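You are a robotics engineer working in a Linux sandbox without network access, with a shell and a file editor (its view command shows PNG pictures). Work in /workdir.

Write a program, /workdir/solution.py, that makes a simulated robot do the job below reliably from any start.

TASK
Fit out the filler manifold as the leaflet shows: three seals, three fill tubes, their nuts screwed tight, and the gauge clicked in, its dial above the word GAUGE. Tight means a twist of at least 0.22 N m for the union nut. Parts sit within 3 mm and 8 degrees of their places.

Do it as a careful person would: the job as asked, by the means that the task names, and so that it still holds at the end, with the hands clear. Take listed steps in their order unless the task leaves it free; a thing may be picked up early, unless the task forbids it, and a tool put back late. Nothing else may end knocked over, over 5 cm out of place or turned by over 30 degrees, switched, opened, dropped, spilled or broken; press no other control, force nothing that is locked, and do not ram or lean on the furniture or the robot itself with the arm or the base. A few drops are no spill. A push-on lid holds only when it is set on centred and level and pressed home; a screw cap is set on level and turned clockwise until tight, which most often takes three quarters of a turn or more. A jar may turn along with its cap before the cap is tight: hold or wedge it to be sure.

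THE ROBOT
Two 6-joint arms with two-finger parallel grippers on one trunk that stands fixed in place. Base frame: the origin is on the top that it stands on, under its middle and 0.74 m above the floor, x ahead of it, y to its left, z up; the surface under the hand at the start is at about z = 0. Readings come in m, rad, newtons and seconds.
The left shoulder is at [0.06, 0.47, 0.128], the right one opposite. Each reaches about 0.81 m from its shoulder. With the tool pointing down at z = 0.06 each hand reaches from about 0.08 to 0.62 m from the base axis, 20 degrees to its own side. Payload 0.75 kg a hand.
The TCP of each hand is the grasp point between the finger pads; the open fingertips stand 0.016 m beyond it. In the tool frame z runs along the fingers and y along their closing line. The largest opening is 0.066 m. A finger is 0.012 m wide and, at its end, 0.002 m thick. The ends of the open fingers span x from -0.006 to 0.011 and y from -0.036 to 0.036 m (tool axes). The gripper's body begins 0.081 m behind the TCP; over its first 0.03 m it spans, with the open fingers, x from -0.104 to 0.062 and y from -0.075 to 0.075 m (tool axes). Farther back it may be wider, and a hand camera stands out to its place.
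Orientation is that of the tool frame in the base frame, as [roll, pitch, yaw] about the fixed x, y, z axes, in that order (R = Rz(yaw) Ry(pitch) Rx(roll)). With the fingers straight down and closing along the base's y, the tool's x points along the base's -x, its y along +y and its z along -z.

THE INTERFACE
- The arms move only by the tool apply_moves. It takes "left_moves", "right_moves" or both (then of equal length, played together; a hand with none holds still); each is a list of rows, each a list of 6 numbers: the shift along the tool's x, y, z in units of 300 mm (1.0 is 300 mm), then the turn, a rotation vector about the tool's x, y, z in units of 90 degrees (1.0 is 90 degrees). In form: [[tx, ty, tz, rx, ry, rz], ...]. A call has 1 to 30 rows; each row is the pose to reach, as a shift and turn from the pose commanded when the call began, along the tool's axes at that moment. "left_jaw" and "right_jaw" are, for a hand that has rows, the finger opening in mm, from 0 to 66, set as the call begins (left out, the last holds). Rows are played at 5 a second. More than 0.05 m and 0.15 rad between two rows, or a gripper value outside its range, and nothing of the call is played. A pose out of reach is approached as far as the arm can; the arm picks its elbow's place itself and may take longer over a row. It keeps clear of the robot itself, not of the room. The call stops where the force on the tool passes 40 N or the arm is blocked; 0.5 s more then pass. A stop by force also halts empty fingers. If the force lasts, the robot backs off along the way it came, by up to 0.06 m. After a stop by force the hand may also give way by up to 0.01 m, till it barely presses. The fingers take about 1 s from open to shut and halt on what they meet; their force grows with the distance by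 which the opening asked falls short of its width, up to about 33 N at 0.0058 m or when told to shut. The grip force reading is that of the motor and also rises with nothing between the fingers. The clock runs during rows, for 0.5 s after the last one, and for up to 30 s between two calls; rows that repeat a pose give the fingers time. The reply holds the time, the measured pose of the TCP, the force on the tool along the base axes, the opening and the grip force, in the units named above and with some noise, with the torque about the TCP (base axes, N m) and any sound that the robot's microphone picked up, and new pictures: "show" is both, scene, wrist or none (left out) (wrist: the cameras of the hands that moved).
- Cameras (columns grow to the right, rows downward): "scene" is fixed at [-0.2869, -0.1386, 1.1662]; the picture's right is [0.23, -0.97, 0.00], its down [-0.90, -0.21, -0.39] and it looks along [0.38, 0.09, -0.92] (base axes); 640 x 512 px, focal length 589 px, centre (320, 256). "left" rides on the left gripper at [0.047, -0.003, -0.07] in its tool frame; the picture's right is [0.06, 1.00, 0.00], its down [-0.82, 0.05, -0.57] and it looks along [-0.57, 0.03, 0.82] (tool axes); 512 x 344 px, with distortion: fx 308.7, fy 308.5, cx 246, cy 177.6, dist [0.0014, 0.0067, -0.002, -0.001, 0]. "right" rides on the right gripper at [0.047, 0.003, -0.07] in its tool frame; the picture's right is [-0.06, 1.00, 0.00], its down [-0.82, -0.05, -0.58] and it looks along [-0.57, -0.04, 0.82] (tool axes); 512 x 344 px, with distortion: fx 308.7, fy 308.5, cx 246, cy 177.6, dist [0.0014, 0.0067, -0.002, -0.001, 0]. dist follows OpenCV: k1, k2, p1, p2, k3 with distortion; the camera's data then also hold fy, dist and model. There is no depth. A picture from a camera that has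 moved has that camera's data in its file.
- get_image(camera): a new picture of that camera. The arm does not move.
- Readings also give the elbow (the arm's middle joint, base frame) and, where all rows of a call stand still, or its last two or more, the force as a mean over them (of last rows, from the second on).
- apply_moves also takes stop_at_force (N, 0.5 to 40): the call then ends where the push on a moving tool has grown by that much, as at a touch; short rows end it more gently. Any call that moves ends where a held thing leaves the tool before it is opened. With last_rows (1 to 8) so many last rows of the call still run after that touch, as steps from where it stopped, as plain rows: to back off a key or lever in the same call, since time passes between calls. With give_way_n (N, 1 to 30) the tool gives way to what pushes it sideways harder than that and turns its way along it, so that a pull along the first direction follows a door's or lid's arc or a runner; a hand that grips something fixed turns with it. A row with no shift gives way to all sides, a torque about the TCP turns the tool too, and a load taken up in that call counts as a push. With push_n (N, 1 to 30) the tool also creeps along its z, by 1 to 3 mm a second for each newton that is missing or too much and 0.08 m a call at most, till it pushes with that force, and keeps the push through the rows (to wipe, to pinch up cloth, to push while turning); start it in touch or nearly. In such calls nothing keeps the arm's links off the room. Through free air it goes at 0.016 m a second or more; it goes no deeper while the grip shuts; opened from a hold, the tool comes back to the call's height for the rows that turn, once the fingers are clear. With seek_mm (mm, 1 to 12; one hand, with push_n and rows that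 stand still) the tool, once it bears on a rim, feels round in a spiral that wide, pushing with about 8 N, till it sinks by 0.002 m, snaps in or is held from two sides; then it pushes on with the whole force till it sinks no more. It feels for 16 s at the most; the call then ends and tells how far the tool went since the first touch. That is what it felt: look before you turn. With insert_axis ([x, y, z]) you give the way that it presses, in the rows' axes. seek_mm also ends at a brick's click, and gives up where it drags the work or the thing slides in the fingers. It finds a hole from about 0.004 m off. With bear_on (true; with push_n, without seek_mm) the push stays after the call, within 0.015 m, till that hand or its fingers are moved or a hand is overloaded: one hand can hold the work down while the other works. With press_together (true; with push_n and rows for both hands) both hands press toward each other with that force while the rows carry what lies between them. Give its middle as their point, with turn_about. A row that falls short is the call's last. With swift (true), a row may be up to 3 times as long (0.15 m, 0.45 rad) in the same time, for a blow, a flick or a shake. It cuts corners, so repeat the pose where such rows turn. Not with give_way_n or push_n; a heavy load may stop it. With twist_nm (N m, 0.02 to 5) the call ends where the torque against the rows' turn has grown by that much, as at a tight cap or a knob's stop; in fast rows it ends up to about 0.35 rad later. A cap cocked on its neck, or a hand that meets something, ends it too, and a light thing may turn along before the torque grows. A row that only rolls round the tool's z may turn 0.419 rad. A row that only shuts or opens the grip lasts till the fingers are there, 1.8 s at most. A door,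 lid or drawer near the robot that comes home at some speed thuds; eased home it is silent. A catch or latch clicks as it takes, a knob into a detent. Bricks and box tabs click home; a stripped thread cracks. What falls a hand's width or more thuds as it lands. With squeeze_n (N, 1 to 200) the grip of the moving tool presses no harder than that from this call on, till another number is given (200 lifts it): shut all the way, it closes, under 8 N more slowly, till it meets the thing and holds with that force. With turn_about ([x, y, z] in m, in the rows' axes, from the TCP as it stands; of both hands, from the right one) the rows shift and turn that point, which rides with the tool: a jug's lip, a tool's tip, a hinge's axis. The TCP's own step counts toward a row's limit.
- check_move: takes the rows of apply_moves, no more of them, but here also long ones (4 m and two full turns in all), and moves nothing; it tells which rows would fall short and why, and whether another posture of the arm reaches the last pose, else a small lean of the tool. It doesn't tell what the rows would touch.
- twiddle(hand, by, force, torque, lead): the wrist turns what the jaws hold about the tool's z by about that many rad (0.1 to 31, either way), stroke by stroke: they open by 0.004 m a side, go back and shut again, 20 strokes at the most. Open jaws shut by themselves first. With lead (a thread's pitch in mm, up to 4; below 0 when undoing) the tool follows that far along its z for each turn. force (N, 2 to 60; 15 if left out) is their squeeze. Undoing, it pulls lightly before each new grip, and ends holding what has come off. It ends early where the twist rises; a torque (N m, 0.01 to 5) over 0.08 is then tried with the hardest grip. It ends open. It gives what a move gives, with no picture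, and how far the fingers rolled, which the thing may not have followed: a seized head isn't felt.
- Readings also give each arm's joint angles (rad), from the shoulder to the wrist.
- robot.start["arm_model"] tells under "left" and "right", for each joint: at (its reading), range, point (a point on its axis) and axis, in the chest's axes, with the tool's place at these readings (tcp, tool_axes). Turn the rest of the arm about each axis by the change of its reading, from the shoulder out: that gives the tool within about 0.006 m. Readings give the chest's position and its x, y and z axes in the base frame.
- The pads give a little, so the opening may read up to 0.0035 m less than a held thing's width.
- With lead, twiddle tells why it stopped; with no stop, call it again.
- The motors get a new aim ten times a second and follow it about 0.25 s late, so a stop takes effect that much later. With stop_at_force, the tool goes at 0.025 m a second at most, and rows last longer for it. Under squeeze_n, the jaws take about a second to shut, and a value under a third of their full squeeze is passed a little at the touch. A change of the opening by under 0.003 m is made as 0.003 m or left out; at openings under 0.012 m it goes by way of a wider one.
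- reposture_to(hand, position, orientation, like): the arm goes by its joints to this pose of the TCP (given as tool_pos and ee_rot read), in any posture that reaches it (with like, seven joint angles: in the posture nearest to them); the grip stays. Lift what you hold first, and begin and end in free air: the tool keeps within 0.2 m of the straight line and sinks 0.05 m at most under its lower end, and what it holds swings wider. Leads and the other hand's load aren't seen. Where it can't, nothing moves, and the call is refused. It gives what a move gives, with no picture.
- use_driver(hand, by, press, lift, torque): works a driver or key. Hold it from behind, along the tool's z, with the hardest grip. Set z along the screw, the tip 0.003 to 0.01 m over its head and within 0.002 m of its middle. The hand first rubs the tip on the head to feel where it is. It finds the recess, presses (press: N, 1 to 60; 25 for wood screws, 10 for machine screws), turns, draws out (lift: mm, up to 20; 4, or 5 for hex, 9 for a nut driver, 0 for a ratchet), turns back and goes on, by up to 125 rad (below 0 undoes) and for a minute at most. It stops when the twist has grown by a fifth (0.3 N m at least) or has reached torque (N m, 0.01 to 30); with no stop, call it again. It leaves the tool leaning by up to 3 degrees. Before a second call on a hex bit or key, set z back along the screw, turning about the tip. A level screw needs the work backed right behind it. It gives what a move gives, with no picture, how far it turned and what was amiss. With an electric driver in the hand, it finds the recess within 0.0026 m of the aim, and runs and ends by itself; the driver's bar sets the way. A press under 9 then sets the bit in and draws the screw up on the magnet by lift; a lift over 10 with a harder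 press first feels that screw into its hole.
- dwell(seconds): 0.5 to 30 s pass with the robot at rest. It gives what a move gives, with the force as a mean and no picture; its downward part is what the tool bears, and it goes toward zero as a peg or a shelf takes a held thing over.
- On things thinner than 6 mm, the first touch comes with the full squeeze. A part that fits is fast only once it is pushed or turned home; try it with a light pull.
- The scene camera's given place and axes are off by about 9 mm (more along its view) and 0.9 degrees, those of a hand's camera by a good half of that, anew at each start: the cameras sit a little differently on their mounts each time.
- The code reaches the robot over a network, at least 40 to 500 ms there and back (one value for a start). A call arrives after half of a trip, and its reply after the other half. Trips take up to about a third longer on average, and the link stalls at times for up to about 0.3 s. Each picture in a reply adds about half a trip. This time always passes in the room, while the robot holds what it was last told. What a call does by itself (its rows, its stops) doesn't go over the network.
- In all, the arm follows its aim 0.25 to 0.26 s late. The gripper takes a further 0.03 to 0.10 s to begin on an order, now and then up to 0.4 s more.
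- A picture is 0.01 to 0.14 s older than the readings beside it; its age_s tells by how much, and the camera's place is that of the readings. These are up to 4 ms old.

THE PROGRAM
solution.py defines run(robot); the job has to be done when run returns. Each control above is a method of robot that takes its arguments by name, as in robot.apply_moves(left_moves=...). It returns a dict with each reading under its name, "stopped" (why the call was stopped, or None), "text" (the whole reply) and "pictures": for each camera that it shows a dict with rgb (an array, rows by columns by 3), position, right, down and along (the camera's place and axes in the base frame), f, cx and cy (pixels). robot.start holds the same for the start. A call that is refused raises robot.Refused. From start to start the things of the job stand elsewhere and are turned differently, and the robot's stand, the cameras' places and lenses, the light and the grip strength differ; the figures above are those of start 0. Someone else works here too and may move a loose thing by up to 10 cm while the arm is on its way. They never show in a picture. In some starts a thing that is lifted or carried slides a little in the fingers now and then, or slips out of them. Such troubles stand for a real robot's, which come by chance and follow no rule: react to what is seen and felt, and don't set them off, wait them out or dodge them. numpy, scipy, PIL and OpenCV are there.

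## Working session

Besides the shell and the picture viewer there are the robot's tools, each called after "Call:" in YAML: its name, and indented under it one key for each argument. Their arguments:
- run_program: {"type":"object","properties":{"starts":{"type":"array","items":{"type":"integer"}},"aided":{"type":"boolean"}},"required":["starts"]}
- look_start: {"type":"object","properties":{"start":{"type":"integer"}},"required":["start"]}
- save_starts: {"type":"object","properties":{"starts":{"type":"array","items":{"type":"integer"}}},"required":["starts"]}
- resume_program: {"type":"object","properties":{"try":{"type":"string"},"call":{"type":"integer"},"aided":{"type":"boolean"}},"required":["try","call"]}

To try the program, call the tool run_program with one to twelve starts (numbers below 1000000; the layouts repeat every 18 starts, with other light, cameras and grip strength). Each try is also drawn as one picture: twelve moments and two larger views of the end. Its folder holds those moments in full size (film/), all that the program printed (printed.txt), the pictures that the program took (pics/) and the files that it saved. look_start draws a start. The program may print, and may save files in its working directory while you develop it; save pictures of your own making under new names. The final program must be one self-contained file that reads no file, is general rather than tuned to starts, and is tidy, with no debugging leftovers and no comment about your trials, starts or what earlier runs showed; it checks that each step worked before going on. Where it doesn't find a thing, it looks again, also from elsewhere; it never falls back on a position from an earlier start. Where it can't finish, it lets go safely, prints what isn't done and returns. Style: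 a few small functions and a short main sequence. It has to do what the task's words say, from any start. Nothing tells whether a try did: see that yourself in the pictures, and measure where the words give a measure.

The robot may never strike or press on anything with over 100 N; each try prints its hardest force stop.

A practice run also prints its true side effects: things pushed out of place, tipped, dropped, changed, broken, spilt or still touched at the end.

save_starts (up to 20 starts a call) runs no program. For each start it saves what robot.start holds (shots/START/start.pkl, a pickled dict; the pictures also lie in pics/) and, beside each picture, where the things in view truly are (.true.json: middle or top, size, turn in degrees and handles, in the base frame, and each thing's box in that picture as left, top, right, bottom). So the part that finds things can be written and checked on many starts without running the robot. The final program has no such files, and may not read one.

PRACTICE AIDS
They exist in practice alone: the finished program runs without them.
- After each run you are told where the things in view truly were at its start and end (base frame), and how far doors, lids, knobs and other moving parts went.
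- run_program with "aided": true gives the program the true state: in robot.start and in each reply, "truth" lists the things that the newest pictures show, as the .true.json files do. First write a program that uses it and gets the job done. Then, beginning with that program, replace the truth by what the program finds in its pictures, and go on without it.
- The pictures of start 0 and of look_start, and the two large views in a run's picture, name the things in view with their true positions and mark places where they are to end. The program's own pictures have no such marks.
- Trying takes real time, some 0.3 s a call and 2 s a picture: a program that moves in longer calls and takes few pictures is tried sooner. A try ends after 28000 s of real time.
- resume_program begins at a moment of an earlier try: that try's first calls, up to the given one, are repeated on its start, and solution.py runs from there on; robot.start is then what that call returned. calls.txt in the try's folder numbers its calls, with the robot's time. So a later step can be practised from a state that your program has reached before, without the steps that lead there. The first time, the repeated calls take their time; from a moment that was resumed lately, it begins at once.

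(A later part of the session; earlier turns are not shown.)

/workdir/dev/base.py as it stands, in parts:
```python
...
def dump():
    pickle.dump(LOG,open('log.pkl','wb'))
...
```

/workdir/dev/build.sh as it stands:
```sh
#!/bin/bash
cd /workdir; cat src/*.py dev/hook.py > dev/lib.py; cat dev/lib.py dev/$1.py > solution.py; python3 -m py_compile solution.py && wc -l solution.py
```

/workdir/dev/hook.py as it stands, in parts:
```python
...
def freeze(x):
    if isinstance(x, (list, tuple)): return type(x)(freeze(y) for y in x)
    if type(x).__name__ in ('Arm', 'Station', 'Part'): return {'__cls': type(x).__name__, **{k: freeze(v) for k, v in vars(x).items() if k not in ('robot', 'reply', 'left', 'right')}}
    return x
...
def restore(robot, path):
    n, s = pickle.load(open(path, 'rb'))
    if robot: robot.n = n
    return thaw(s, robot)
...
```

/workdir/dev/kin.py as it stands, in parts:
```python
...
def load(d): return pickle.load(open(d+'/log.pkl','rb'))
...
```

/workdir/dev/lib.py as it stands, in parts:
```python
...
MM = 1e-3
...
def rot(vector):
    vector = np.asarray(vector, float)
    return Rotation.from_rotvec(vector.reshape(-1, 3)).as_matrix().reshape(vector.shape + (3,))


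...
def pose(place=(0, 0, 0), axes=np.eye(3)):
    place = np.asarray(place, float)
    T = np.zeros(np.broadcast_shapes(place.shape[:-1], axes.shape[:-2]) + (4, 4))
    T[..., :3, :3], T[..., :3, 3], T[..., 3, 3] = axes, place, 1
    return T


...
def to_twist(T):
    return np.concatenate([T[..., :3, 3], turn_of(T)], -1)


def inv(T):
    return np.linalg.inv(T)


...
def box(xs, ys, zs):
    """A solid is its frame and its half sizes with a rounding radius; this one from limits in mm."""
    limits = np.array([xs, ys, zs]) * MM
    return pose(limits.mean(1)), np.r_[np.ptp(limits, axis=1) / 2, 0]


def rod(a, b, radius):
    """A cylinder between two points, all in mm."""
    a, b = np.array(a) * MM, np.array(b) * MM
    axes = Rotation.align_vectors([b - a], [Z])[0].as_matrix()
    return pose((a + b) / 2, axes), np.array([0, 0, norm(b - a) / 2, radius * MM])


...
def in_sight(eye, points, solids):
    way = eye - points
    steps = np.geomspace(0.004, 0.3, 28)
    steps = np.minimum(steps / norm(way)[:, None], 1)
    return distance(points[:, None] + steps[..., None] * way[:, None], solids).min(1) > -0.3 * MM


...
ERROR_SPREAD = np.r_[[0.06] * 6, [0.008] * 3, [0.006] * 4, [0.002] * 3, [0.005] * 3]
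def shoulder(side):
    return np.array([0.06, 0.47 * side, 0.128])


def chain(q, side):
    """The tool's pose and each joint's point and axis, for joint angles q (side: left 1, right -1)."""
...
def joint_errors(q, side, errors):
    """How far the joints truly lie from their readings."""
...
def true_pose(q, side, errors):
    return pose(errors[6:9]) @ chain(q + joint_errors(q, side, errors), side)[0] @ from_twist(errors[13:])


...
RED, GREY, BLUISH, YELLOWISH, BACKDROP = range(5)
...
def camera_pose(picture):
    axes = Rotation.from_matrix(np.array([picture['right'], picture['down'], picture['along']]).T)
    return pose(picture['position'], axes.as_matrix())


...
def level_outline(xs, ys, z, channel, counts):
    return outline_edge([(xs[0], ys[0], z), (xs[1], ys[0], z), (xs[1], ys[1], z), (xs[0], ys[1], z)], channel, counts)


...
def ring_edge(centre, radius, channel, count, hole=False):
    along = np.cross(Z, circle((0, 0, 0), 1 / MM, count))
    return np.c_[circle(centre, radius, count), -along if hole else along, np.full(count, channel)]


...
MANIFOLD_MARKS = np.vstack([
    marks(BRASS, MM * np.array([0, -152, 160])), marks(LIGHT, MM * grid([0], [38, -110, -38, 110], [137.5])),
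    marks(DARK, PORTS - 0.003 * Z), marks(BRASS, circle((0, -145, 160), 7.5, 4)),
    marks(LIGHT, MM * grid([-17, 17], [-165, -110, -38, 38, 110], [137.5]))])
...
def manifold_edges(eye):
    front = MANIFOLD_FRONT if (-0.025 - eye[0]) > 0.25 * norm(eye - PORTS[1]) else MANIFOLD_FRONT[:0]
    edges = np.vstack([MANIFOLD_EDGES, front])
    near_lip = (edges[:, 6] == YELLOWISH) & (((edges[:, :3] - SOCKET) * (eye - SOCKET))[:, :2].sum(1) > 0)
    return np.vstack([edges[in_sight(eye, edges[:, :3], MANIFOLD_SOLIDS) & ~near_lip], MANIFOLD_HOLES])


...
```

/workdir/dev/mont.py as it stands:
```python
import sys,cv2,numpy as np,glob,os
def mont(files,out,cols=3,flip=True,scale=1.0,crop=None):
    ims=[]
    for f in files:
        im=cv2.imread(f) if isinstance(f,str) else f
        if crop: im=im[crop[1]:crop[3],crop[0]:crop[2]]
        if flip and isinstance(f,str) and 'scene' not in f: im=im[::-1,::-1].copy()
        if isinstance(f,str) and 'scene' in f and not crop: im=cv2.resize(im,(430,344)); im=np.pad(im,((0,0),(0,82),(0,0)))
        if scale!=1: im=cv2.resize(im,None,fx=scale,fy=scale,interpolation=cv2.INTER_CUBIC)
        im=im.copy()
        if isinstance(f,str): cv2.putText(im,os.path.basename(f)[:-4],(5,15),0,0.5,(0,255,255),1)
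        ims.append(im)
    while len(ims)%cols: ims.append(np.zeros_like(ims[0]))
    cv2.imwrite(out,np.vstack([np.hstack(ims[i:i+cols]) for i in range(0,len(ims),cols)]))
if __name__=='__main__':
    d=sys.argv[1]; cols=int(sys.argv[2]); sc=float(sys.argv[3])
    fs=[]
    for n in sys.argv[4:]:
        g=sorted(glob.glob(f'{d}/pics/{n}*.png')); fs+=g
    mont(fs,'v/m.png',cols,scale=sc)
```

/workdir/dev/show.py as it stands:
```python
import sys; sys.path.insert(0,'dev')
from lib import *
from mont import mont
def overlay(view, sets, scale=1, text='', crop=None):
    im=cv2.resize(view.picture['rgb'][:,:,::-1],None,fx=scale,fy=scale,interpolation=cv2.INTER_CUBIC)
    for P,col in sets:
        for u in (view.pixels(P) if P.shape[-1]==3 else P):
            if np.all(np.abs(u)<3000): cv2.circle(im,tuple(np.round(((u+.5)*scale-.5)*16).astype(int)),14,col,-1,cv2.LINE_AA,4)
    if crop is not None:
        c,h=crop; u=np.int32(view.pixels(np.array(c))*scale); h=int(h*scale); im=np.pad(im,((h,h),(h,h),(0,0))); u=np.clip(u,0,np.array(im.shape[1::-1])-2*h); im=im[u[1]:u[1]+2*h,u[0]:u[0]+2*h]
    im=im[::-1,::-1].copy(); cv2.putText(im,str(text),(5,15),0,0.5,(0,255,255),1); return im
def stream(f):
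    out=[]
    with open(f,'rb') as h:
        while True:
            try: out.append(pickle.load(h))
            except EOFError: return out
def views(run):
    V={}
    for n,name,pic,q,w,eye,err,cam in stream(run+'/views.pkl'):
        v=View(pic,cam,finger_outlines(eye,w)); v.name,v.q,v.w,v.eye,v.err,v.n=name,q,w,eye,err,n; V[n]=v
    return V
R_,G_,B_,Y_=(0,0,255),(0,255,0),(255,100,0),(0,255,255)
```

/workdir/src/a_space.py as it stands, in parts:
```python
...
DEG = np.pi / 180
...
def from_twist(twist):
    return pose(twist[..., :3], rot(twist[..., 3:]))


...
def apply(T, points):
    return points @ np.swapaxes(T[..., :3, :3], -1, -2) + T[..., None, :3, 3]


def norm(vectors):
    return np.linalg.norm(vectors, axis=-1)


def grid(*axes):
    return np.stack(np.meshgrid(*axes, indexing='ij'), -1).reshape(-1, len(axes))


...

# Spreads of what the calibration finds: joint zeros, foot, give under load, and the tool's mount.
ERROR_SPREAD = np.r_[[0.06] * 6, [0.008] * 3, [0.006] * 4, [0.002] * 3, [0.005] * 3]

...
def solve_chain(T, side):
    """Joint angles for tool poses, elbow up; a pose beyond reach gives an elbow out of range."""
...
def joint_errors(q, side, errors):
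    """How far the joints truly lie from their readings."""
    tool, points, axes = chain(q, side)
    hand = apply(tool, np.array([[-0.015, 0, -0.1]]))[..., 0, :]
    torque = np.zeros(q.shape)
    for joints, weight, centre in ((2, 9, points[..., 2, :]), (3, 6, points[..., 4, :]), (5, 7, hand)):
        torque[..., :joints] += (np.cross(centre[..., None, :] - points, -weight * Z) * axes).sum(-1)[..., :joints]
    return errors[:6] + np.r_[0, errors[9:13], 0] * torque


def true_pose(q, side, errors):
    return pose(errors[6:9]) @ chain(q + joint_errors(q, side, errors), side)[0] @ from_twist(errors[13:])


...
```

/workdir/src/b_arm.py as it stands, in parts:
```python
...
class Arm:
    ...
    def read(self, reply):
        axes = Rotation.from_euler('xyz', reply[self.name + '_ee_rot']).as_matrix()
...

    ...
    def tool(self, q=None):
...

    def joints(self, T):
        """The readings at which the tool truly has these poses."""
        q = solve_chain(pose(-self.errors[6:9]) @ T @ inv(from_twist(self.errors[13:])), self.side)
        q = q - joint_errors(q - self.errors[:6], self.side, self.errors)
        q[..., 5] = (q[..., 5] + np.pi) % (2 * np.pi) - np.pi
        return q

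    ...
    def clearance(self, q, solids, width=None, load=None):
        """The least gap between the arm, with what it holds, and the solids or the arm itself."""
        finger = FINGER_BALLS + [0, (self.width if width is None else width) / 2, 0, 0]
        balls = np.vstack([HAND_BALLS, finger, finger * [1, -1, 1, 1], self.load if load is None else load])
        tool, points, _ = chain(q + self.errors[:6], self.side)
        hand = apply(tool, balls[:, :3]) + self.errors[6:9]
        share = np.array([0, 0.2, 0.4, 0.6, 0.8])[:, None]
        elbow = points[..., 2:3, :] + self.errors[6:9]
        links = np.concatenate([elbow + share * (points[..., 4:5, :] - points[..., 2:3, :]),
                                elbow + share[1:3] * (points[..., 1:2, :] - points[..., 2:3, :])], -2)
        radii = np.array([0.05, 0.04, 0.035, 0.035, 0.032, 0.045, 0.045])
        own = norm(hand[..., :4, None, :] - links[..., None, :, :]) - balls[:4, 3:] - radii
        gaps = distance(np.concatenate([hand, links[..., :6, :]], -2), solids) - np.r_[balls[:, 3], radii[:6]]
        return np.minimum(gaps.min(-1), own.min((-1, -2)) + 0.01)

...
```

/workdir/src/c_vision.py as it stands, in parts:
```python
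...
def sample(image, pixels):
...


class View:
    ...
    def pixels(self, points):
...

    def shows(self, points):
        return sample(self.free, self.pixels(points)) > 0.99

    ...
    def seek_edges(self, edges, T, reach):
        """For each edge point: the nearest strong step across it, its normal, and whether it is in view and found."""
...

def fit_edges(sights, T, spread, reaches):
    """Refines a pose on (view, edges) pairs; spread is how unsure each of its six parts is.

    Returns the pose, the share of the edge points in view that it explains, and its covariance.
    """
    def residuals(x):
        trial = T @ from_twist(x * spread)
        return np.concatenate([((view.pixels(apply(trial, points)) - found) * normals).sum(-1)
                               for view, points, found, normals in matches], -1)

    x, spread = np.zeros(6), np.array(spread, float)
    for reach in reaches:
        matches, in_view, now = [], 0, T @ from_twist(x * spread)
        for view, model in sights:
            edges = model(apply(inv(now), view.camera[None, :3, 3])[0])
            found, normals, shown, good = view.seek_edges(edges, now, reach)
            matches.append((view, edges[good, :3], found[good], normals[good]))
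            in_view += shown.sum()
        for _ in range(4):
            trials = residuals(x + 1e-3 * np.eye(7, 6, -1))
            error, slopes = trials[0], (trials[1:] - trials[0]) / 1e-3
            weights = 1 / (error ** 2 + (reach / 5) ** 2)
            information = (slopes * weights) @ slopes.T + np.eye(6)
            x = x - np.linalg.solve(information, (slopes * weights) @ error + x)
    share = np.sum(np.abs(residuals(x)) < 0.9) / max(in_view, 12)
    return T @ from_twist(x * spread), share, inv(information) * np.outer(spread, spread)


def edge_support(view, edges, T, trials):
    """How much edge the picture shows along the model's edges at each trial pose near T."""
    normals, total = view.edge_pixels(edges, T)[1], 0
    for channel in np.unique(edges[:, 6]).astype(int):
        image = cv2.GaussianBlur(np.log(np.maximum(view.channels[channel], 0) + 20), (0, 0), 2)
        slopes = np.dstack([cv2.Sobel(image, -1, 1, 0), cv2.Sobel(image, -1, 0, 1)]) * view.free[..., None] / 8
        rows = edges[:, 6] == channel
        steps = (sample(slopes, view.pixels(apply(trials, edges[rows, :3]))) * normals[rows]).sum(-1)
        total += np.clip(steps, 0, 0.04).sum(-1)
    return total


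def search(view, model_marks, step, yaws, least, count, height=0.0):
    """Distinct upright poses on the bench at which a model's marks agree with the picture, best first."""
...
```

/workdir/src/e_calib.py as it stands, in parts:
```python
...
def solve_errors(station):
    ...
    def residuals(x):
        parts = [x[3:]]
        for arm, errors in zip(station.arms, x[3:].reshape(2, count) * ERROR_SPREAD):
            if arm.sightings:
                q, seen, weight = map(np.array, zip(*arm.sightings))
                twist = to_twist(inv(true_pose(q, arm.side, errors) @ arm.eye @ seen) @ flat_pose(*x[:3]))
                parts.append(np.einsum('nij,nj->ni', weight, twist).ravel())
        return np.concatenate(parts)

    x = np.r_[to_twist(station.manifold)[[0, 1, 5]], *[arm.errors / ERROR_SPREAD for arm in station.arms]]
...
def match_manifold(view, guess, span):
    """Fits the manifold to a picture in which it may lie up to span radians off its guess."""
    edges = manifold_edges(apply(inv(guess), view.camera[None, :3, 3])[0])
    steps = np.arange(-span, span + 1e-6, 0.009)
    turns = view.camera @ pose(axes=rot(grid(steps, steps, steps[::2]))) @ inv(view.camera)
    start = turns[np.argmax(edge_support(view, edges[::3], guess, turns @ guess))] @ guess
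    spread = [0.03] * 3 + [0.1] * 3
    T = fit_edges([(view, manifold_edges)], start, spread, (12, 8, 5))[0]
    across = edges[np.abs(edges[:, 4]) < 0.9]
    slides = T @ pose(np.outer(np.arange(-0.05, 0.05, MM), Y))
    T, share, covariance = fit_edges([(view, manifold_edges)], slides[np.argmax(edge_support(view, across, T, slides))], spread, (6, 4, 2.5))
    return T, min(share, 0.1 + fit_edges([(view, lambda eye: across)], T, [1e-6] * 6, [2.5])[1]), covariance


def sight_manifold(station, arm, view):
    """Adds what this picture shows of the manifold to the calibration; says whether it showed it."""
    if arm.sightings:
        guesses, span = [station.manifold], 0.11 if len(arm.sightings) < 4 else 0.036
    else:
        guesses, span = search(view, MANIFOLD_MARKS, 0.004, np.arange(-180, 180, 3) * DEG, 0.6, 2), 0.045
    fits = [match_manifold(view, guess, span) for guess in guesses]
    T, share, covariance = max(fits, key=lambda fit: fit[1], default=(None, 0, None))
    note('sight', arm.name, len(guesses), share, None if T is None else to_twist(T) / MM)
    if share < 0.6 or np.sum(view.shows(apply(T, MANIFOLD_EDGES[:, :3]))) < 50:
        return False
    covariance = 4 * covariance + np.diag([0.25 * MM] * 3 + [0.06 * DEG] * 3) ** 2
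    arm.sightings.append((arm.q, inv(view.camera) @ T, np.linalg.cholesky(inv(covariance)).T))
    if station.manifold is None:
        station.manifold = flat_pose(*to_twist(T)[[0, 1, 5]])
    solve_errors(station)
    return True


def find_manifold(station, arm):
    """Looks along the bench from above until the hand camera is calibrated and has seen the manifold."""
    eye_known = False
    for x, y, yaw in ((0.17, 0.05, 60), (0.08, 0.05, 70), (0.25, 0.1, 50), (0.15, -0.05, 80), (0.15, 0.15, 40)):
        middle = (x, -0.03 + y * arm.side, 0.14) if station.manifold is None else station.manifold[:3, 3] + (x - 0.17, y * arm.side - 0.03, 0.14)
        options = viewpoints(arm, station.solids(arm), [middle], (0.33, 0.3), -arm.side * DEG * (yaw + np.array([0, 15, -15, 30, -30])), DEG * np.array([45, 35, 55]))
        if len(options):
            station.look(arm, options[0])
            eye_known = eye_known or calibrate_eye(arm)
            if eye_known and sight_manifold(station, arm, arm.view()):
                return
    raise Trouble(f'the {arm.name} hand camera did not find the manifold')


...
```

View /workdir/v/m.png

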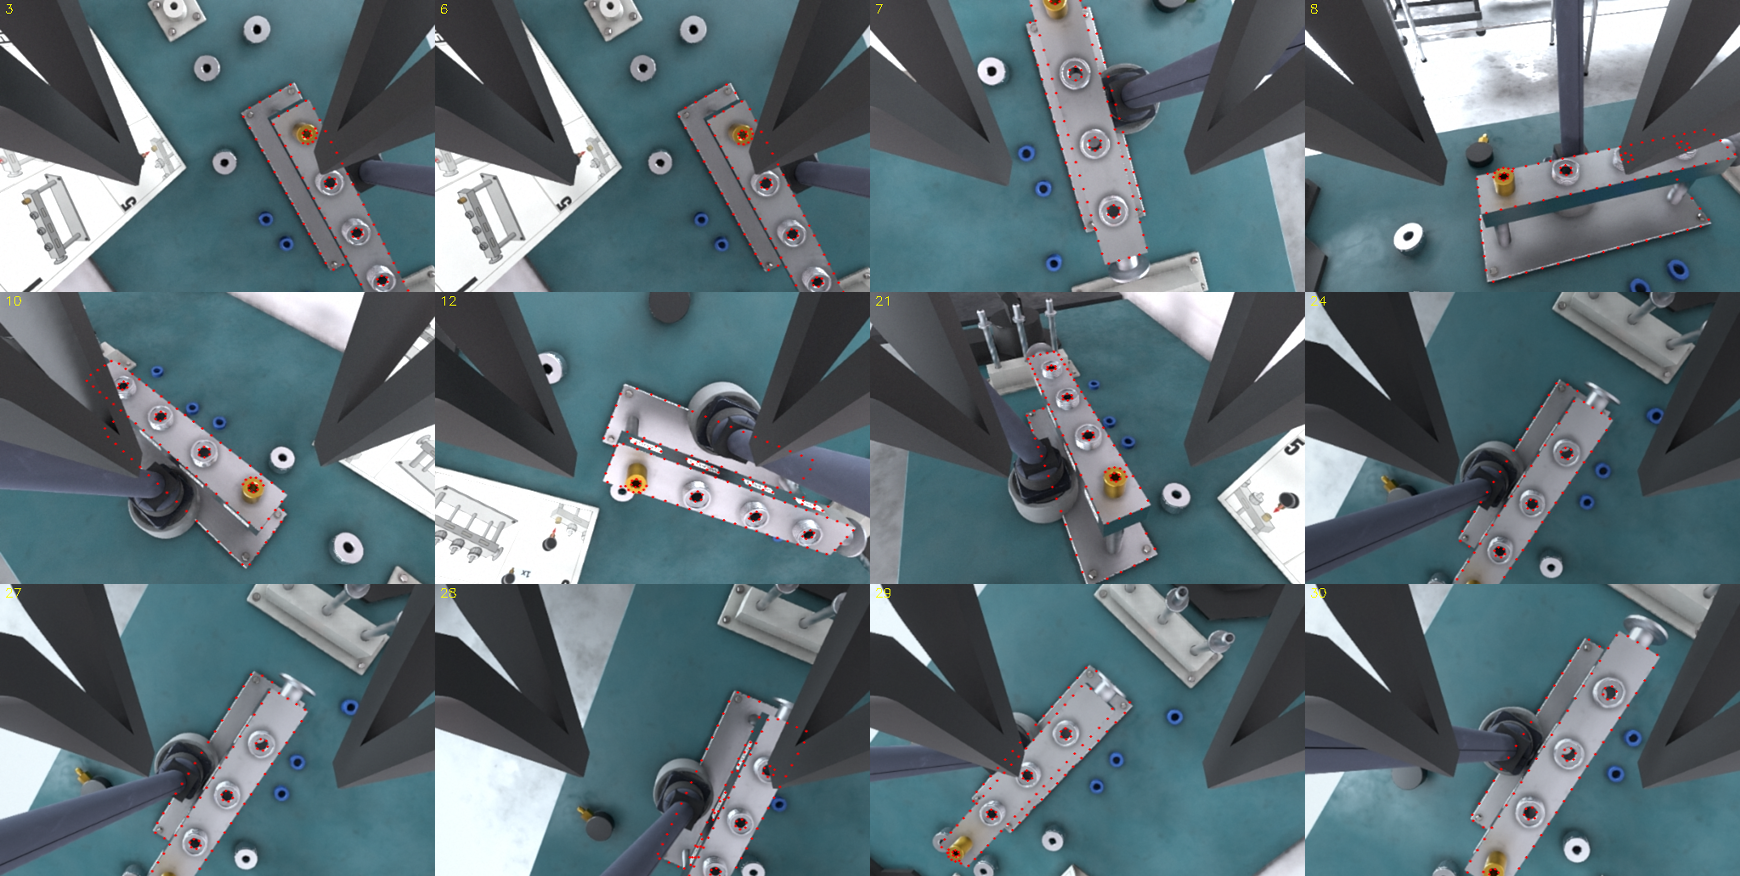

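```bash
cd /workdir; cat > dev/t4.py <<'E'
import sys; sys.path.insert(0,'dev')
from show import *; import lib
def torque(q,side):
    e=np.zeros(19); e[9:13]=1; return joint_errors(q,side,e)
for run in sys.argv[1:]:
  st=restore(None,run+'/cal.ck')
  for arm in st.arms:
    q,seen,W=map(np.array,zip(*arm.sightings)); tau=torque(q,arm.side)
    def res(x,use):
        e=x[:19]*ERROR_SPREAD; ex=x[19:]; qq=q.copy()
        if 'b' in use: qq=qq+np.r_[0,ex[:4],0]*0.01*np.tanh(tau/0.05)
        if 's' in use: qq=qq+ex[4:10]*0.01*q
        T=true_pose(qq,arm.side,e)
        if 't' in use: T=pose(shoulder(arm.side))@pose(axes=rot(np.r_[ex[10:12],0]*0.01))@pose(-shoulder(arm.side))@T
        if 'l' in use:
            p=chain(q,arm.side)[1]; T[:,:3,3]+=0.01*(ex[12]*(p[:,2]-p[:,1])+ex[13]*(p[:,4]-p[:,2]))
        tw=to_twist(inv(T@arm.eye@seen)@st.manifold); return tw,np.einsum('nij,nj->ni',W,tw)
    out=[]
    for use in ('','b','s','t','l','bstl'):
        o=least_squares(lambda x:np.r_[res(x,use)[1].ravel(),x],np.zeros(33)); out.append((use,round(float(2*o.cost),1)))
        if use=='' and run[-1]=='9': print(np.c_[res(o.x,use)[0]/MM,res(o.x,use)[1]].round(1))
        if use=='bstl': print('  ',o.x[19:].round(2))
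    print(run,arm.name,out)
E
python3 dev/t4.py runs/010_start0 runs/010_start9 runs/010_start13
```

```text
   [ 0.03  0.01 -0.09  0.16  0.09  0.14  0.26 -0.04 -0.07  0.02 -0.15 -0.5  -0.44 -0.21]
runs/010_start0 left [('', 46.6), ('b', 35.8), ('s', 41.8), ('t', 27.7), ('l', 44.6), ('bstl', 12.0)]
   [-0.01 -0.02  0.01  0.01  0.08  0.31  0.1  -0.07  0.04  0.06  0.03  0.02 -0.19  0.24]
runs/010_start0 right [('', 18.8), ('b', 18.6), ('s', 14.7), ('t', 18.2), ('l', 16.5), ('bstl', 13.2)]
[[-0.7  0.3  1.   3.   6.9  0.5 -0.2 -1.2  0.7  0.8  2.7  0.3]
 [-0.1 -0.1  1.   1.6  1.4 -0.1  0.5 -0.7  2.   0.5  0.5 -0. ]
 [-1.5  0.5 -0.2  1.5 10.5 -0.5 -1.8  1.1 -2.  -0.1  3.5 -0.2]
 [-1.2 -0.7 -0.3 -4.6  9.6  0.7 -0.5 -0.9 -0.6 -1.8  3.7  0.4]
 [-0.2  0.7 -1.2  0.1  2.1  2.2  0.1  3.3 -2.3  0.3  0.7  1.2]
 [-0.3  0.4 -0.3  0.5  5.7  0.2  0.3  1.2 -0.7 -0.2  3.   0.1]
 [-2.4 -0.   0.6 -0.2 17.  -2.6 -0.1  0.1  1.9  0.7  3.3 -1.3]
 [ 0.4 -2.5 -2.  -8.8  0.5  2.3  1.4 -1.7 -1.3 -2.   0.3  1.3]
 [-1.3  0.3  0.8  4.5  6.5  2.3 -0.7 -0.8  1.9  1.1  2.2  1.1]
 [-0.9  0.1 -0.1  0.1  6.9 -2.   0.1  0.4 -0.3 -0.6  1.4 -1. ]
 [-0.9 -0.2 -0.3 -0.   7.5 -1.5  0.9 -0.8 -0.7 -0.6  1.  -0.8]]
   [-0.03 -0.03 -0.01  0.04 -0.05  0.31  0.29  0.03  0.05  0.01 -0.16  1.32 -0.36  0.12]
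runs/010_start9 left [('', 132.7), ('b', 119.0), ('s', 130.2), ('t', 20.2), ('l', 131.7), ('bstl', 17.4)]
[[ 0.1 -0.4  0.  -2.2 -0.5 -0.5  0.2 -0.3 -0.  -0.9 -0.2 -0.3]
 [ 0.3 -0.1 -0.2 -0.4 -3.2 -0.5  0.1 -0.2 -0.1 -0.1 -1.4 -0.3]
 [ 0.2  0.  -0.2 -0.5 -3.5  1.5  0.   0.2  0.2  0.  -1.3  0.7]
 [ 1.3  0.1  0.6  0.3 -8.4  0.1  1.4  0.6  0.5  0.3 -2.4  0. ]
 [ 0.8  0.1 -0.7  2.2 -4.2 -0.6  0.3 -0.8 -1.7  1.4 -1.2 -0.3]
 [ 0.  -0.2  0.3 -0.1 -0.3  0.9  0.1 -0.1  0.5  0.  -0.1  0.4]
 [ 0.8  0.   0.4 -0.4 -6.1  0.6  0.6  0.5  0.4 -0.1 -2.7  0.3]
 [-1.8 -0.2  0.5 -1.5 10.7 -0.4 -3.1 -0.   0.2  0.9  5.5 -0.2]
 [-0.2 -0.5  0.2 -2.4  0.2  0.5 -0.5 -0.3  0.1 -0.5  0.1  0.3]
 [ 0.4 -0.2  0.4 -1.  -0.4  0.5  1.1  0.4  0.8 -0.4 -0.1  0.3]
 [ 0.8 -0.1  0.2  0.3 -7.8 -0.3  0.2  0.1 -0.1  0.3 -2.9 -0.1]]
   [ 0.05  0.   -0.14 -0.16 -0.34  0.19 -0.3   0.09 -0.12 -0.02  0.09 -0.29  0.19  0.45]
runs/010_start9 right [('', 85.8), ('b', 74.1), ('s', 80.9), ('t', 81.3), ('l', 85.1), ('bstl', 65.6)]
   [ 0.01 -0.04  0.07 -0.02 -0.16  0.22  0.17 -0.01  0.14 -0.02 -0.33  0.34 -0.36 -0.08]
runs/010_start13 left [('', 48.0), ('b', 44.8), ('s', 42.6), ('t', 23.9), ('l', 43.3), ('bstl', 17.8)]
   [ 0.01  0.02 -0.14 -0.05  0.24 -0.02 -0.27 -0.53 -0.22  0.01  0.96 -0.41 -0.17 -0.44]
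runs/010_start13 right [('', 59.7), ('b', 58.1), ('s', 54.4), ('t', 53.2), ('l', 53.7), ('bstl', 41.2)]
```

```bash
cd /workdir; python3 - <<'E'
s=open('/workdir/src/a_space.py').read()
s=s.replace("""# Spreads of what the calibration finds: joint zeros, foot, give under load, and the tool's mount.
ERROR_SPREAD = np.r_[[0.06] * 6, [0.008] * 3, [0.006] * 4, [0.002] * 3, [0.005] * 3]""","""# Spreads of what the calibration finds: joint zeros, give under load, the foot's pose and the tool's mount.
ERROR_SPREAD = np.r_[[0.05] * 6, [0.005] * 4, [0.006] * 3, 0.008, 0.008, 1e-6, [0.001] * 3, [0.005] * 3]""")
s=s.replace("np.r_[0, errors[9:13], 0]","np.r_[0, errors[6:10], 0]")
s=s.replace("""def true_pose(q, side, errors):
    return pose(errors[6:9]) @ chain(q + joint_errors(q, side, errors), side)[0] @ from_twist(errors[13:])""","""def foot_error(side, errors):
    return pose(shoulder(side)) @ from_twist(errors[10:16]) @ pose(-shoulder(side))


def true_pose(q, side, errors):
    return foot_error(side, errors) @ chain(q + joint_errors(q, side, errors), side)[0] @ from_twist(errors[16:])""")
open('/workdir/src/a_space.py','w').write(s)
s=open('/workdir/src/b_arm.py').read()
s=s.replace("solve_chain(pose(-self.errors[6:9]) @ T @ inv(from_twist(self.errors[13:])), self.side)","solve_chain(inv(foot_error(self.side, self.errors)) @ T @ inv(from_twist(self.errors[16:])), self.side)")
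s=s.replace("""        hand = apply(tool, balls[:, :3]) + self.errors[6:9]
""","""        hand = apply(self.tool(q), balls[:, :3])
""").replace("""        tool, points, _ = chain(q + self.errors[:6], self.side)
""","""        points = apply(foot_error(self.side, self.errors), chain(q + self.errors[:6], self.side)[1])
""").replace("elbow = points[..., 2:3, :] + self.errors[6:9]","elbow = points[..., 2:3, :]").replace("points[..., 4:5, :] - points[..., 2:3, :]","points[..., 4:5, :] - elbow").replace("points[..., 1:2, :] - points[..., 2:3, :]","points[..., 1:2, :] - elbow")
open('/workdir/src/b_arm.py','w').write(s)
s=open('/workdir/src/c_vision.py').read()
a=s.index('def fit_edges'); b=s.index('def edge_support')
s=s[:a]+'''def fit_edges(sights, T, spread, reaches):
    """Refines a pose on (view, edge model) pairs; spread is how unsure each of its six parts is.

    Returns the pose, the share of the edge points in view that it explains, and its covariance.
    A seventh unknown takes up how far bright things bloom in the picture.
    """
    def residuals(x):
        trial = T @ from_twist(x[..., :6] * spread)
        return 0.3 * x[..., 6:] + np.concatenate([((view.pixels(apply(trial, points)) - found) * normals).sum(-1)
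                                                  for view, points, found, normals in matches], -1)

    x, spread = np.zeros(7), np.array(spread, float)
    for reach in reaches:
        matches, in_view, now = [], 0, T @ from_twist(x[:6] * spread)
        for view, model in sights:
            edges = model(view.eye_in(now))
            found, normals, shown, good = view.seek_edges(edges, now, reach)
            matches.append((view, edges[good, :3], found[good], normals[good]))
            in_view += shown.sum()
        for _ in range(4):
            trials = residuals(x + 1e-3 * np.eye(8, 7, -1))
            error, slopes = trials[0], (trials[1:] - trials[0]) / 1e-3
            weights = 1 / (error ** 2 + (reach / 5) ** 2)
            information = (slopes * weights) @ slopes.T + np.eye(7)
            x = x - np.linalg.solve(information, (slopes * weights) @ error + x)
    share = np.sum(np.abs(residuals(x)) < 0.9) / max(in_view, 12)
    return T @ from_twist(x[:6] * spread), share, inv(information)[:6, :6] * np.outer(spread, spread)


'''+s[b:]
s=s.replace("""    def shows(self, points):""","""    def eye_in(self, T):
        return (inv(T) @ self.camera)[:3, 3]

    def shows(self, points):""")
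open('/workdir/src/c_vision.py','w').write(s)
s=open('/workdir/src/e_calib.py').read()
s=s.replace("manifold_edges(apply(inv(guess), view.camera[None, :3, 3])[0])","manifold_edges(view.eye_in(guess))")
s=s.replace("""    if arm.sightings:
        guesses, span = [station.manifold], 0.11 if len(arm.sightings) < 4 else 0.036
    else:
        guesses, span = search(view, MANIFOLD_MARKS, 0.004, np.arange(-180, 180, 3) * DEG, 0.6, 2), 0.045
    fits = [match_manifold(view, guess, span) for guess in guesses]
""","""    fits = []
    if station.manifold is not None:
        fits.append(match_manifold(view, station.manifold, 0.12 if len(arm.sightings) < 4 else 0.036))
    if not arm.sightings:
        guesses = search(view, MANIFOLD_MARKS, 0.004, np.arange(-180, 180, 3) * DEG, 0.6, 2)
        fits += [match_manifold(view, guess, 0.045) for guess in guesses]
""").replace("len(guesses), share","len(fits), share").replace("share < 0.6 or","share < 0.68 or")
s=s.replace("y * arm.side - 0.03, 0.14)\n","y * arm.side - 0.07, 0.14)\n")
open('/workdir/src/e_calib.py','w').write(s)
E
dev/build.sh x1; cat > dev/recal.py <<'E'
import sys; sys.path.insert(0,'dev')
from show import *; import lib
def recal(run):
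    V=views(run); old=restore(None,run+'/cal.ck'); st=restore(None,run+'/cal.ck'); st.manifold=None; lib.note=lambda *a:0
    for a in st.arms: a.errors=np.zeros(len(ERROR_SPREAD)); a.sightings=[]
    for n,v in V.items():
        a=st.left if v.name=='left' else st.right
        if abs(v.eye-a.eye).max()>1e-9: continue
        a.q=v.q; v.camera=a.tool()@a.eye; print(int(sight_manifold(st,a,v)),end='')
    for a in st.arms:
        q,seen,W=map(np.array,zip(*a.sightings)); tw=to_twist(inv(a.tool(q)@a.eye@seen)@st.manifold); r=np.einsum('nij,nj->ni',W,tw)
        top=tw[:,:3]+np.cross(tw[:,3:],[0,0,.14]); print('\n',a.name,'rms',np.sqrt((r**2).mean()).round(2),'top mm',top.std(0)/MM,'rot deg',tw[:,3:].std(0)/DEG)
    print(to_twist(st.manifold)/MM)
    for n,v in V.items(): a=st.left if v.name=='left' else st.right; v.camera=a.tool(v.q)@a.eye
    pickle.dump((0,freeze(st)),open(run+'/cal2.ck','wb'))
for r in sys.argv[1:]: recal(r)
E
python3 dev/recal.py runs/010_start{0,9,13}
cat > dev/t5.py <<'E'
import sys; sys.path.insert(0,'dev')
from show import *; import kin
def allviews():
    st=restore(None,'runs/010_start0/cal2.ck'); out=[]
    for n,v in views('runs/010_start0').items():
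        a=st.left if v.name=='left' else st.right; v.camera=inv(st.manifold)@a.tool(v.q)@a.eye; v.tag='c%d'%n; out.append(v)
    for run in ('runs/003_start0','runs/004_start0'):
      for t,r in kin.load(run):
        for h,p in (r.get('pictures') or {}).items():
            if h!='scene' and h+'_tool_pos' in r:
                a=st.left if h=='left' else st.right; a.read(r); v=a.view.__func__.__globals__['_view'](a); v.camera=inv(st.manifold)@v.camera; v.tag=run[7]+t; out.append(v)
    return out
def rectify(v,xs,ys,z,res):
    P=grid(np.arange(xs[1],xs[0],-res),np.arange(ys[1],ys[0],-res),[z])*MM; n=len(np.arange(xs[1],xs[0],-res))
    return sample(v.picture['rgb'][:,:,::-1].copy(),v.pixels(P)).reshape(n,-1,3)
if __name__=='__main__':
    V=allviews()
    for name,P in (('rack',grid([-110,90],[250,290],[0,50])),('stand',grid([10,70],[-420,-360],[0,30])),('gauge',grid([20,110],[-520,-440],[0,24]))):
        print(name,[(v.tag,int(norm(v.camera[:3,3]-P.mean(0)*MM)/MM)) for v in V if v.shows(P*MM).mean()>0.8])
E
python3 dev/t5.py
```

```text
814 solution.py
111111111111111111111111
 left rms 0.61 top mm [0.219 0.274 0.185] rot deg [0.067 0.082 0.034]

 right rms 0.49 top mm [0.129 0.173 0.285] rot deg [0.064 0.09  0.038]
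[218.244 -10.064   0.      0.      0.      6.898]
111111111111111111111111
 left rms 0.47 top mm [0.185 0.197 0.422] rot deg [0.11  0.102 0.04 ]

 right rms 1.03 top mm [0.155 0.12  0.25 ] rot deg [0.058 0.276 0.036]
[61.446 40.499  0.     0.     0.    -2.63 ]
1101111111111111111111111
 left rms 0.52 top mm [0.212 0.211 0.327] rot deg [0.054 0.107 0.053]

 right rms 0.54 top mm [0.174 0.301 0.421] rot deg [0.075 0.124 0.058]
[210.013  39.77    0.      0.      0.     -2.746]
rack [('c15', 438), ('c17', 527), ('4R0', 499), ('4R16', 460), ('4R18', 552), ('4R19', 469), ('4R20', 471), ('4R23', 449)]
stand [('c7', 501), ('c37', 670), ('c40', 588), ('3', 818), ('4L1', 651), ('4L7', 526), ('4L8', 659), ('4L10', 637), ('4L11', 680), ('4L12', 607), ('4L13', 508), ('4L14', 609), ('4L15', 590), ('4L17', 554)]
gauge [('c40', 673), ('4L1', 738), ('4L8', 745), ('4L10', 722), ('4L11', 767), ('4L12', 693), ('4L14', 696), ('4L17', 639)]
```

```bash
cd /workdir; cat > dev/t6.py <<'E'
import sys; sys.path.insert(0,'dev')
from t5 import *
V=allviews(); V3=[v for v in V if v.tag[0]=='3']; T={v.tag:v for v in V}
def pfit(model,G,Vs,reaches,fixed=()):
    keys=[k for k in G if k not in fixed]; G=dict(G)
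    for reach in reaches:
        obs=[]
        for v in Vs:
            E,vis=model(G,v.camera[:3,3]); f,n,sh,g=v.seek_edges(E,pose(),reach); g&=vis; obs.append((v,g,f[g],n[g]))
        res=lambda x:np.concatenate([((v.pixels(model({**G,**dict(zip(keys,x))},v.camera[:3,3])[0][g,:3])-f)*n).sum(1) for v,g,f,n in obs]+[(x-[G[k] for k in keys])*0.02])
        o=least_squares(res,[G[k] for k in keys],loss='cauchy',f_scale=reach/5,max_nfev=8); G.update(zip(keys,o.x))
    print({k:round(float(x),1) for k,x in G.items()},'med',np.median(abs(o.fun)).round(2)); return G
def rack(G,eye):
    g=type('g',(),G); S=[box((g.x-g.bx,g.x+g.bx),(g.y-g.by,g.y+g.by),(0,g.bz))]
    E=np.vstack([level_outline((g.x-g.px,g.x+g.px),(g.y-g.py,g.y+g.py),g.pz,RED,(20,8)),level_outline((g.x-g.bx,g.x+g.bx),(g.y-g.by,g.y+g.by),g.bz,RED,(20,6))])
    return E,in_sight(eye,E[:,:3],S)
def stand(G,eye):
    g=type('g',(),G); E=np.vstack([level_outline((g.x-g.p,g.x+g.p),(g.y-g.p,g.y+g.p),g.pz,RED,(8,8)),ring_edge((g.x,g.y,g.z),g.r,GREY,16),ring_edge((g.x,g.y,g.z),g.h,GREY,12,True)])
    return E,np.ones(len(E),bool)
if __name__=='__main__':
    print([(i,v.camera[:3,3].round(2)) for i,v in enumerate(V3)])
    Gr=dict(x=-10,y=270,px=103,py=30,pz=6,bx=85,by=15,bz=46); Gs=dict(x=40,y=-390,p=30,pz=6,z=28,r=13,h=4.5)
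    ims=[overlay(v,[(rack(Gr,v.camera[:3,3])[0][:,:3],R_),(stand(Gs,0)[0][:,:3],R_)],1) for v in (V3[-1],V3[-2],V3[-3],V3[-10],V3[-11],T['c15'])]
    mont(ims,'v/m.png',3)
E
python3 dev/t6.py | cut -c1-100
```

```text
[(0, array([ 0.04, -0.38,  0.41])), (1, array([0.05, 0.48, 0.4 ])), (2, array([-0.11, -0.1 ,  0.33])
```

View /workdir/v/m.png

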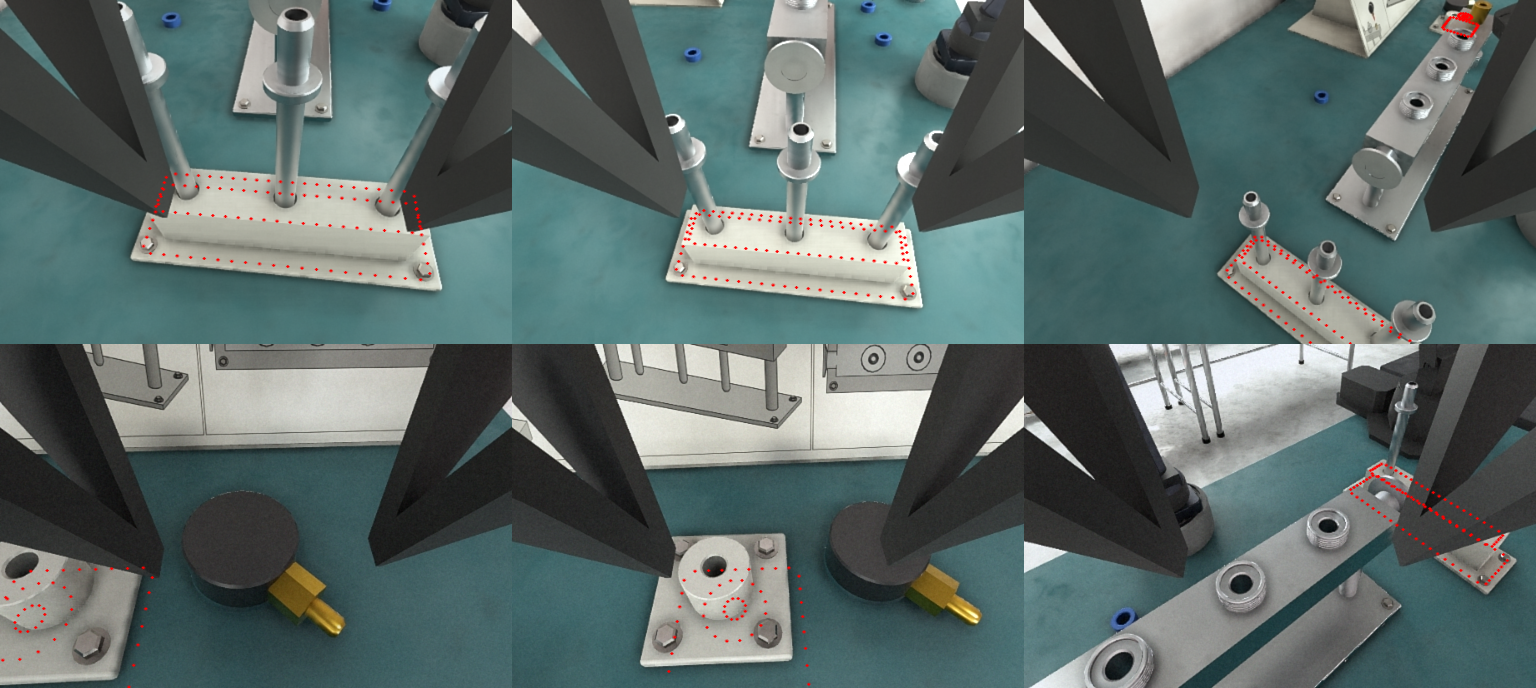

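```bash
cd /workdir; cat > dev/t7.py <<'E'
import sys; sys.path.insert(0,'dev')
from t6 import *
def ray(v,u):
    import kin
    d=kin.ray(v.picture,[(511-u[0],343-u[1])])[0]; d=v.camera[:3,:3]@d; return v.camera[:3,3],d/norm(d)
def tri(*obs):
    A=0;b=0
    for v,u in obs: o,d=ray(v,u); M=np.eye(3)-np.outer(d,d); A=A+M; b=b+M@o
    return np.linalg.solve(A,b)/MM
def onz(v,u,z): o,d=ray(v,u); return (o+d*(z*MM-o[2])/d[2])/MM
if __name__=='__main__':
  a,b,c,g1,g2=V3[-1],V3[-2],V3[-3],V3[-10],V3[-11]
  print('tube top',tri((a,(297,16)),(b,(288,131)),(c,(303,248))))
  print('stand hole',tri((g1,(20,222)),(g2,(202,222))))
  print('plate corners',onz(a,(131,259),6),onz(a,(441,289),6),onz(c,(193,274),6),onz(c,(229,235),6))
  print('top corner',tri((a,(419,232)),(b,(398,257))), 'hole',tri((a,(285,200)),(b,(283,234)),(c,(293,299))))
  print('flange',tri((b,(282,65)),(c,(352,167))))
  print('leaflet',onz(c,(261,29),0),onz(c,(343,55),0))
  print('gauge',onz(g1,(240,194),24),onz(g1,(342,286),12),tri((g1,(342,286)),(g2,(468,277))),tri((g1,(326,243)),(g2,(451,237))),tri((g1,(309,259)),(g2,(440,251))),tri((g1,(297,218)),(g2,(421,218))))
  Gr=pfit(rack,dict(x=-10,y=270,px=106,py=35,pz=6,bx=88,by=19,bz=44),[a,b,c]+[v for v in V if v.tag in('c15','c17','c25','c26','c27','c28','c29')],(8,5,3,2.5))
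E
python3 dev/t7.py
```

```text
tube top [-10.036 270.87  171.574]
stand hole [  58.354 -380.315   31.007]
plate corners [ 98.395 305.667   6.   ] [-118.487  305.007    6.   ] [ 98.757 305.104   6.   ] [ 95.556 244.281   6.   ]
top corner [-123.55   253.591  -17.653] hole [-11.109 270.967  48.659]
flange [  0.124 156.739 126.09 ]
leaflet [ 350.442 -172.715    0.   ] [ 158.13  -187.958    0.   ]
gauge [  72.872 -460.145   24.   ] [  37.488 -499.278   12.   ] [  36.178 -498.572   14.515] [  50.621 -493.319   23.021] [  44.593 -486.081   22.37 ] [  61.26  -483.279   23.02 ]
{'x': -9.9, 'y': 270.3, 'px': 110.3, 'py': 35.4, 'pz': 4.6, 'bx': 88.1, 'by': 18.0, 'bz': 50.4} med 0.2
```

```bash
cd /workdir; cat > dev/t8.py <<'E'
import sys; sys.path.insert(0,'dev')
from t7 import *
import json,kin
a,b,c,g1,g2=V3[-1],V3[-2],V3[-3],V3[-10],V3[-11]
print('wall',onz(c,(76,52),0),onz(c,(10,98),0))
for s,pts in ((0,[(417,72,265),(389,203,0)]),(10,[(407,76,265),(603,76,265),(394,192,0),(569,194,0)]),(13,[(380,50,265),(578,50,265),(566,185,0)])):
    p=pickle.load(open(f'shots/{s}/start.pkl','rb'))['pictures']['scene']; C=camera_pose(p); t=[t for t in json.load(open(f'shots/{s}/pics/000_scene.true.json'))['things'] if t['name']=='leaflet'][0]
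    for u,v,z in pts:
        d=C[:3,:3]@kin.ray(p,[(u,v)])[0]; print(s,z,(C[:3,3]+d*(z*MM-C[2,3])/d[2]-t['centre'])[:2]/MM)
def tube(G,eye):
    g=type('g',(),G); E=[]
    for x in (-75,-10,55):
        x+=g.x; E+=[ring_edge((x,g.y,g.z),g.h,GREY,12,True),ring_edge((x,g.y,g.cz),g.cr,RED,24)]
    E=np.vstack(E); S=[rod((x,270,0),(x,270,170),6) for x in(-75,-10,55)]
    return E,in_sight(eye,E[:,:3]+[0,0,.001],S)
Gt=pfit(tube,dict(x=0,y=270.5,z=171,h=4.3,cz=143,cr=11.5),[a,b,c],(5,3,2.5))
Gs=pfit(stand,dict(x=58,y=-380,p=31,pz=6,z=31,r=13,h=4.5),[g1,g2,V3[-12]],(8,5,3,2.5))
def seal(G,eye):
    g=type('g',(),G); cs=[np.array([g.x,g.y,0]),np.array([g.x2,g.y2,0])]; E=[];vis=[]
    for c in cs:
      for z,r,hole,far in ((g.z,g.r,0,1),(g.z0,g.r,0,0),(g.z,g.h,1,0)):
        e=ring_edge(c+[0,0,z],r,BLUISH,24,hole); side=((e[:,:2]-c[:2]*MM)@(eye[:2]-c[:2]*MM)<0); E.append(e); vis.append(side==far)
    return np.vstack(E),np.concatenate(vis)
Gse=pfit(seal,dict(x=-125,y=-87,x2=-108,y2=-187,z=9.7,z0=0.3,r=12,h=6.5),[v for v in V if v.name=='right' and v.w>0.06 and norm(v.camera[:3,3]-[-.11,-.13,0])<0.33],(8,5,3,2.5))
ims=[overlay(a,[(tube(Gt,a.camera[:3,3])[0][:,:3],R_)],3,crop=((-.01,.27,.15),70)),overlay(c,[(tube(Gt,a.camera[:3,3])[0][:,:3],R_)],3,crop=((-.01,.27,.15),70)),overlay(g2,[(stand(Gs,0)[0][:,:3],R_)],2,crop=((.058,-.38,.02),105))]
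v=V3[-6]; E,vis=seal(Gse,v.camera[:3,3]); ims.append(overlay(v,[(E[vis,:3],R_)],4,crop=((-.108,-.187,.005),52.5)))
mont(ims,'v/m.png',4)
E
python3 dev/t8.py
```

```text
wall [609.291 115.043   0.   ] [580.641 266.836   0.   ]
0 265 [ 36.908 247.445]
0 0 [-108.221  246.02 ]
10 265 [ 91.569 208.149]
10 265 [  75.327 -215.903]
10 0 [-52.467 213.597]
10 0 [ -75.157 -230.548]
13 265 [ 43.093 209.26 ]
13 265 [  41.347 -146.847]
13 0 [-106.745 -212.685]
{'x': 0.0, 'y': 270.3, 'z': 172.0, 'h': 3.7, 'cz': 146.5, 'cr': 12.1} med 0.14
{'x': 59.0, 'y': -380.3, 'p': 34.3, 'pz': 4.7, 'z': 30.6, 'r': 16.0, 'h': 5.4} med 0.24Traceback (most recent call last):
  File "/workdir/dev/t8.py", line 24, in <module>
    Gse=pfit(seal,dict(x=-125,y=-87,x2=-108,y2=-187,z=9.7,z0=0.3,r=12,h=6.5),[v for v in V if v.name=='right' and v.w>0.06 and norm(v.camera[:3,3]-[-.11,-.13,0])<0.33],(8,5,3,2.5))
                                                                                              ^^^^^^
AttributeError: 'View' object has no attribute 'name'
```

View /workdir/v/m.png

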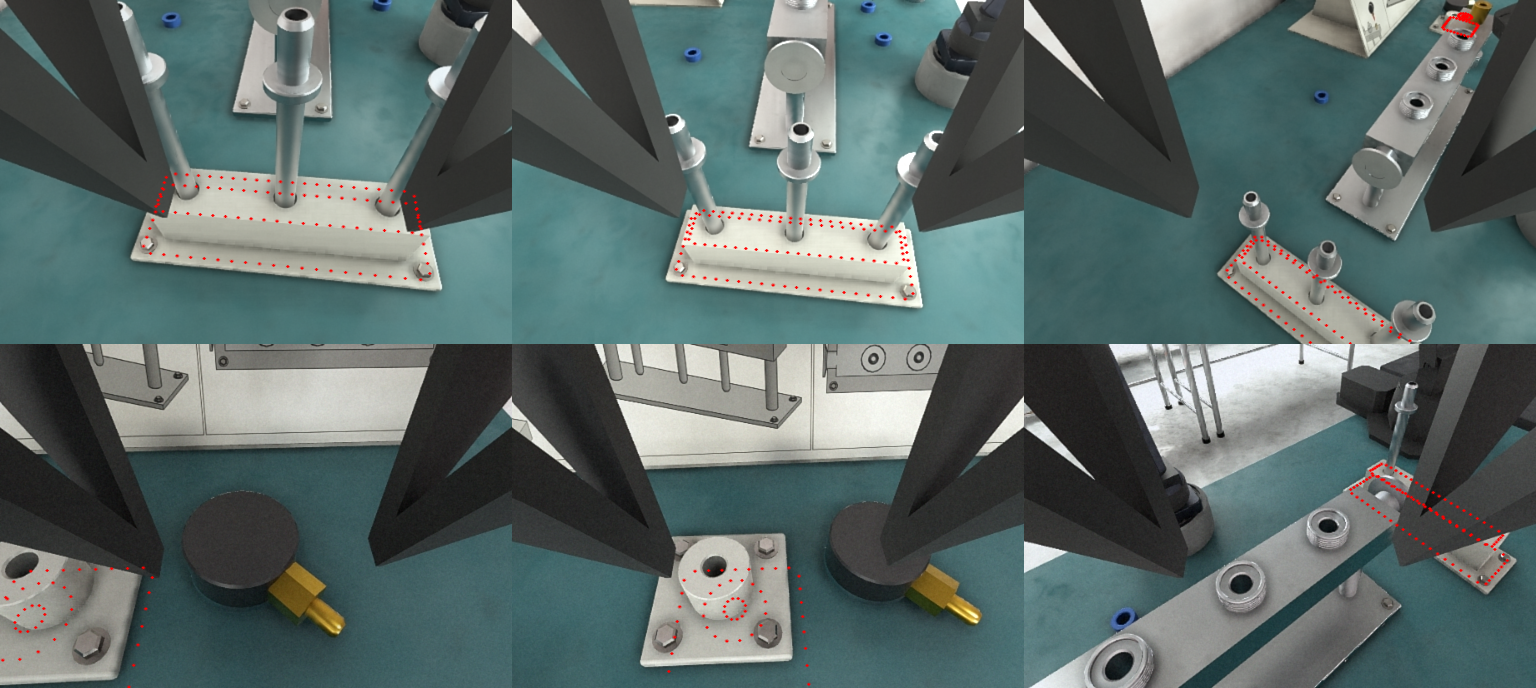

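```bash
cd /workdir; sed -i "s/v.name=='right' and v.w>0.06 and //" dev/t8.py; cat >> dev/t8.py <<'E'
for s,(u,v) in ((10,(250,126)),(11,(250,92)),(13,(150,95)),(0,(200,58))):
    p=pickle.load(open(f'shots/{s}/start.pkl','rb'))['pictures']['scene']; C=camera_pose(p); d=C[:3,:3]@kin.ray(p,[(u,v)])[0]; print('edge',s,C[:3,3]-d*C[2,3]/d[2])
E
python3 dev/t8.py | tail -5
```

```text
{'x': -124.9, 'y': -87.2, 'x2': -108.0, 'y2': -186.2, 'z': 10.1, 'z0': 1.9, 'r': 12.0, 'h': 6.7} med 0.36
edge 10 [0.669 0.193 0.   ]
edge 11 [0.575 0.229 0.   ]
edge 13 [ 0.629  0.375 -0.   ]
edge 0 [0.65  0.388 0.   ]
```

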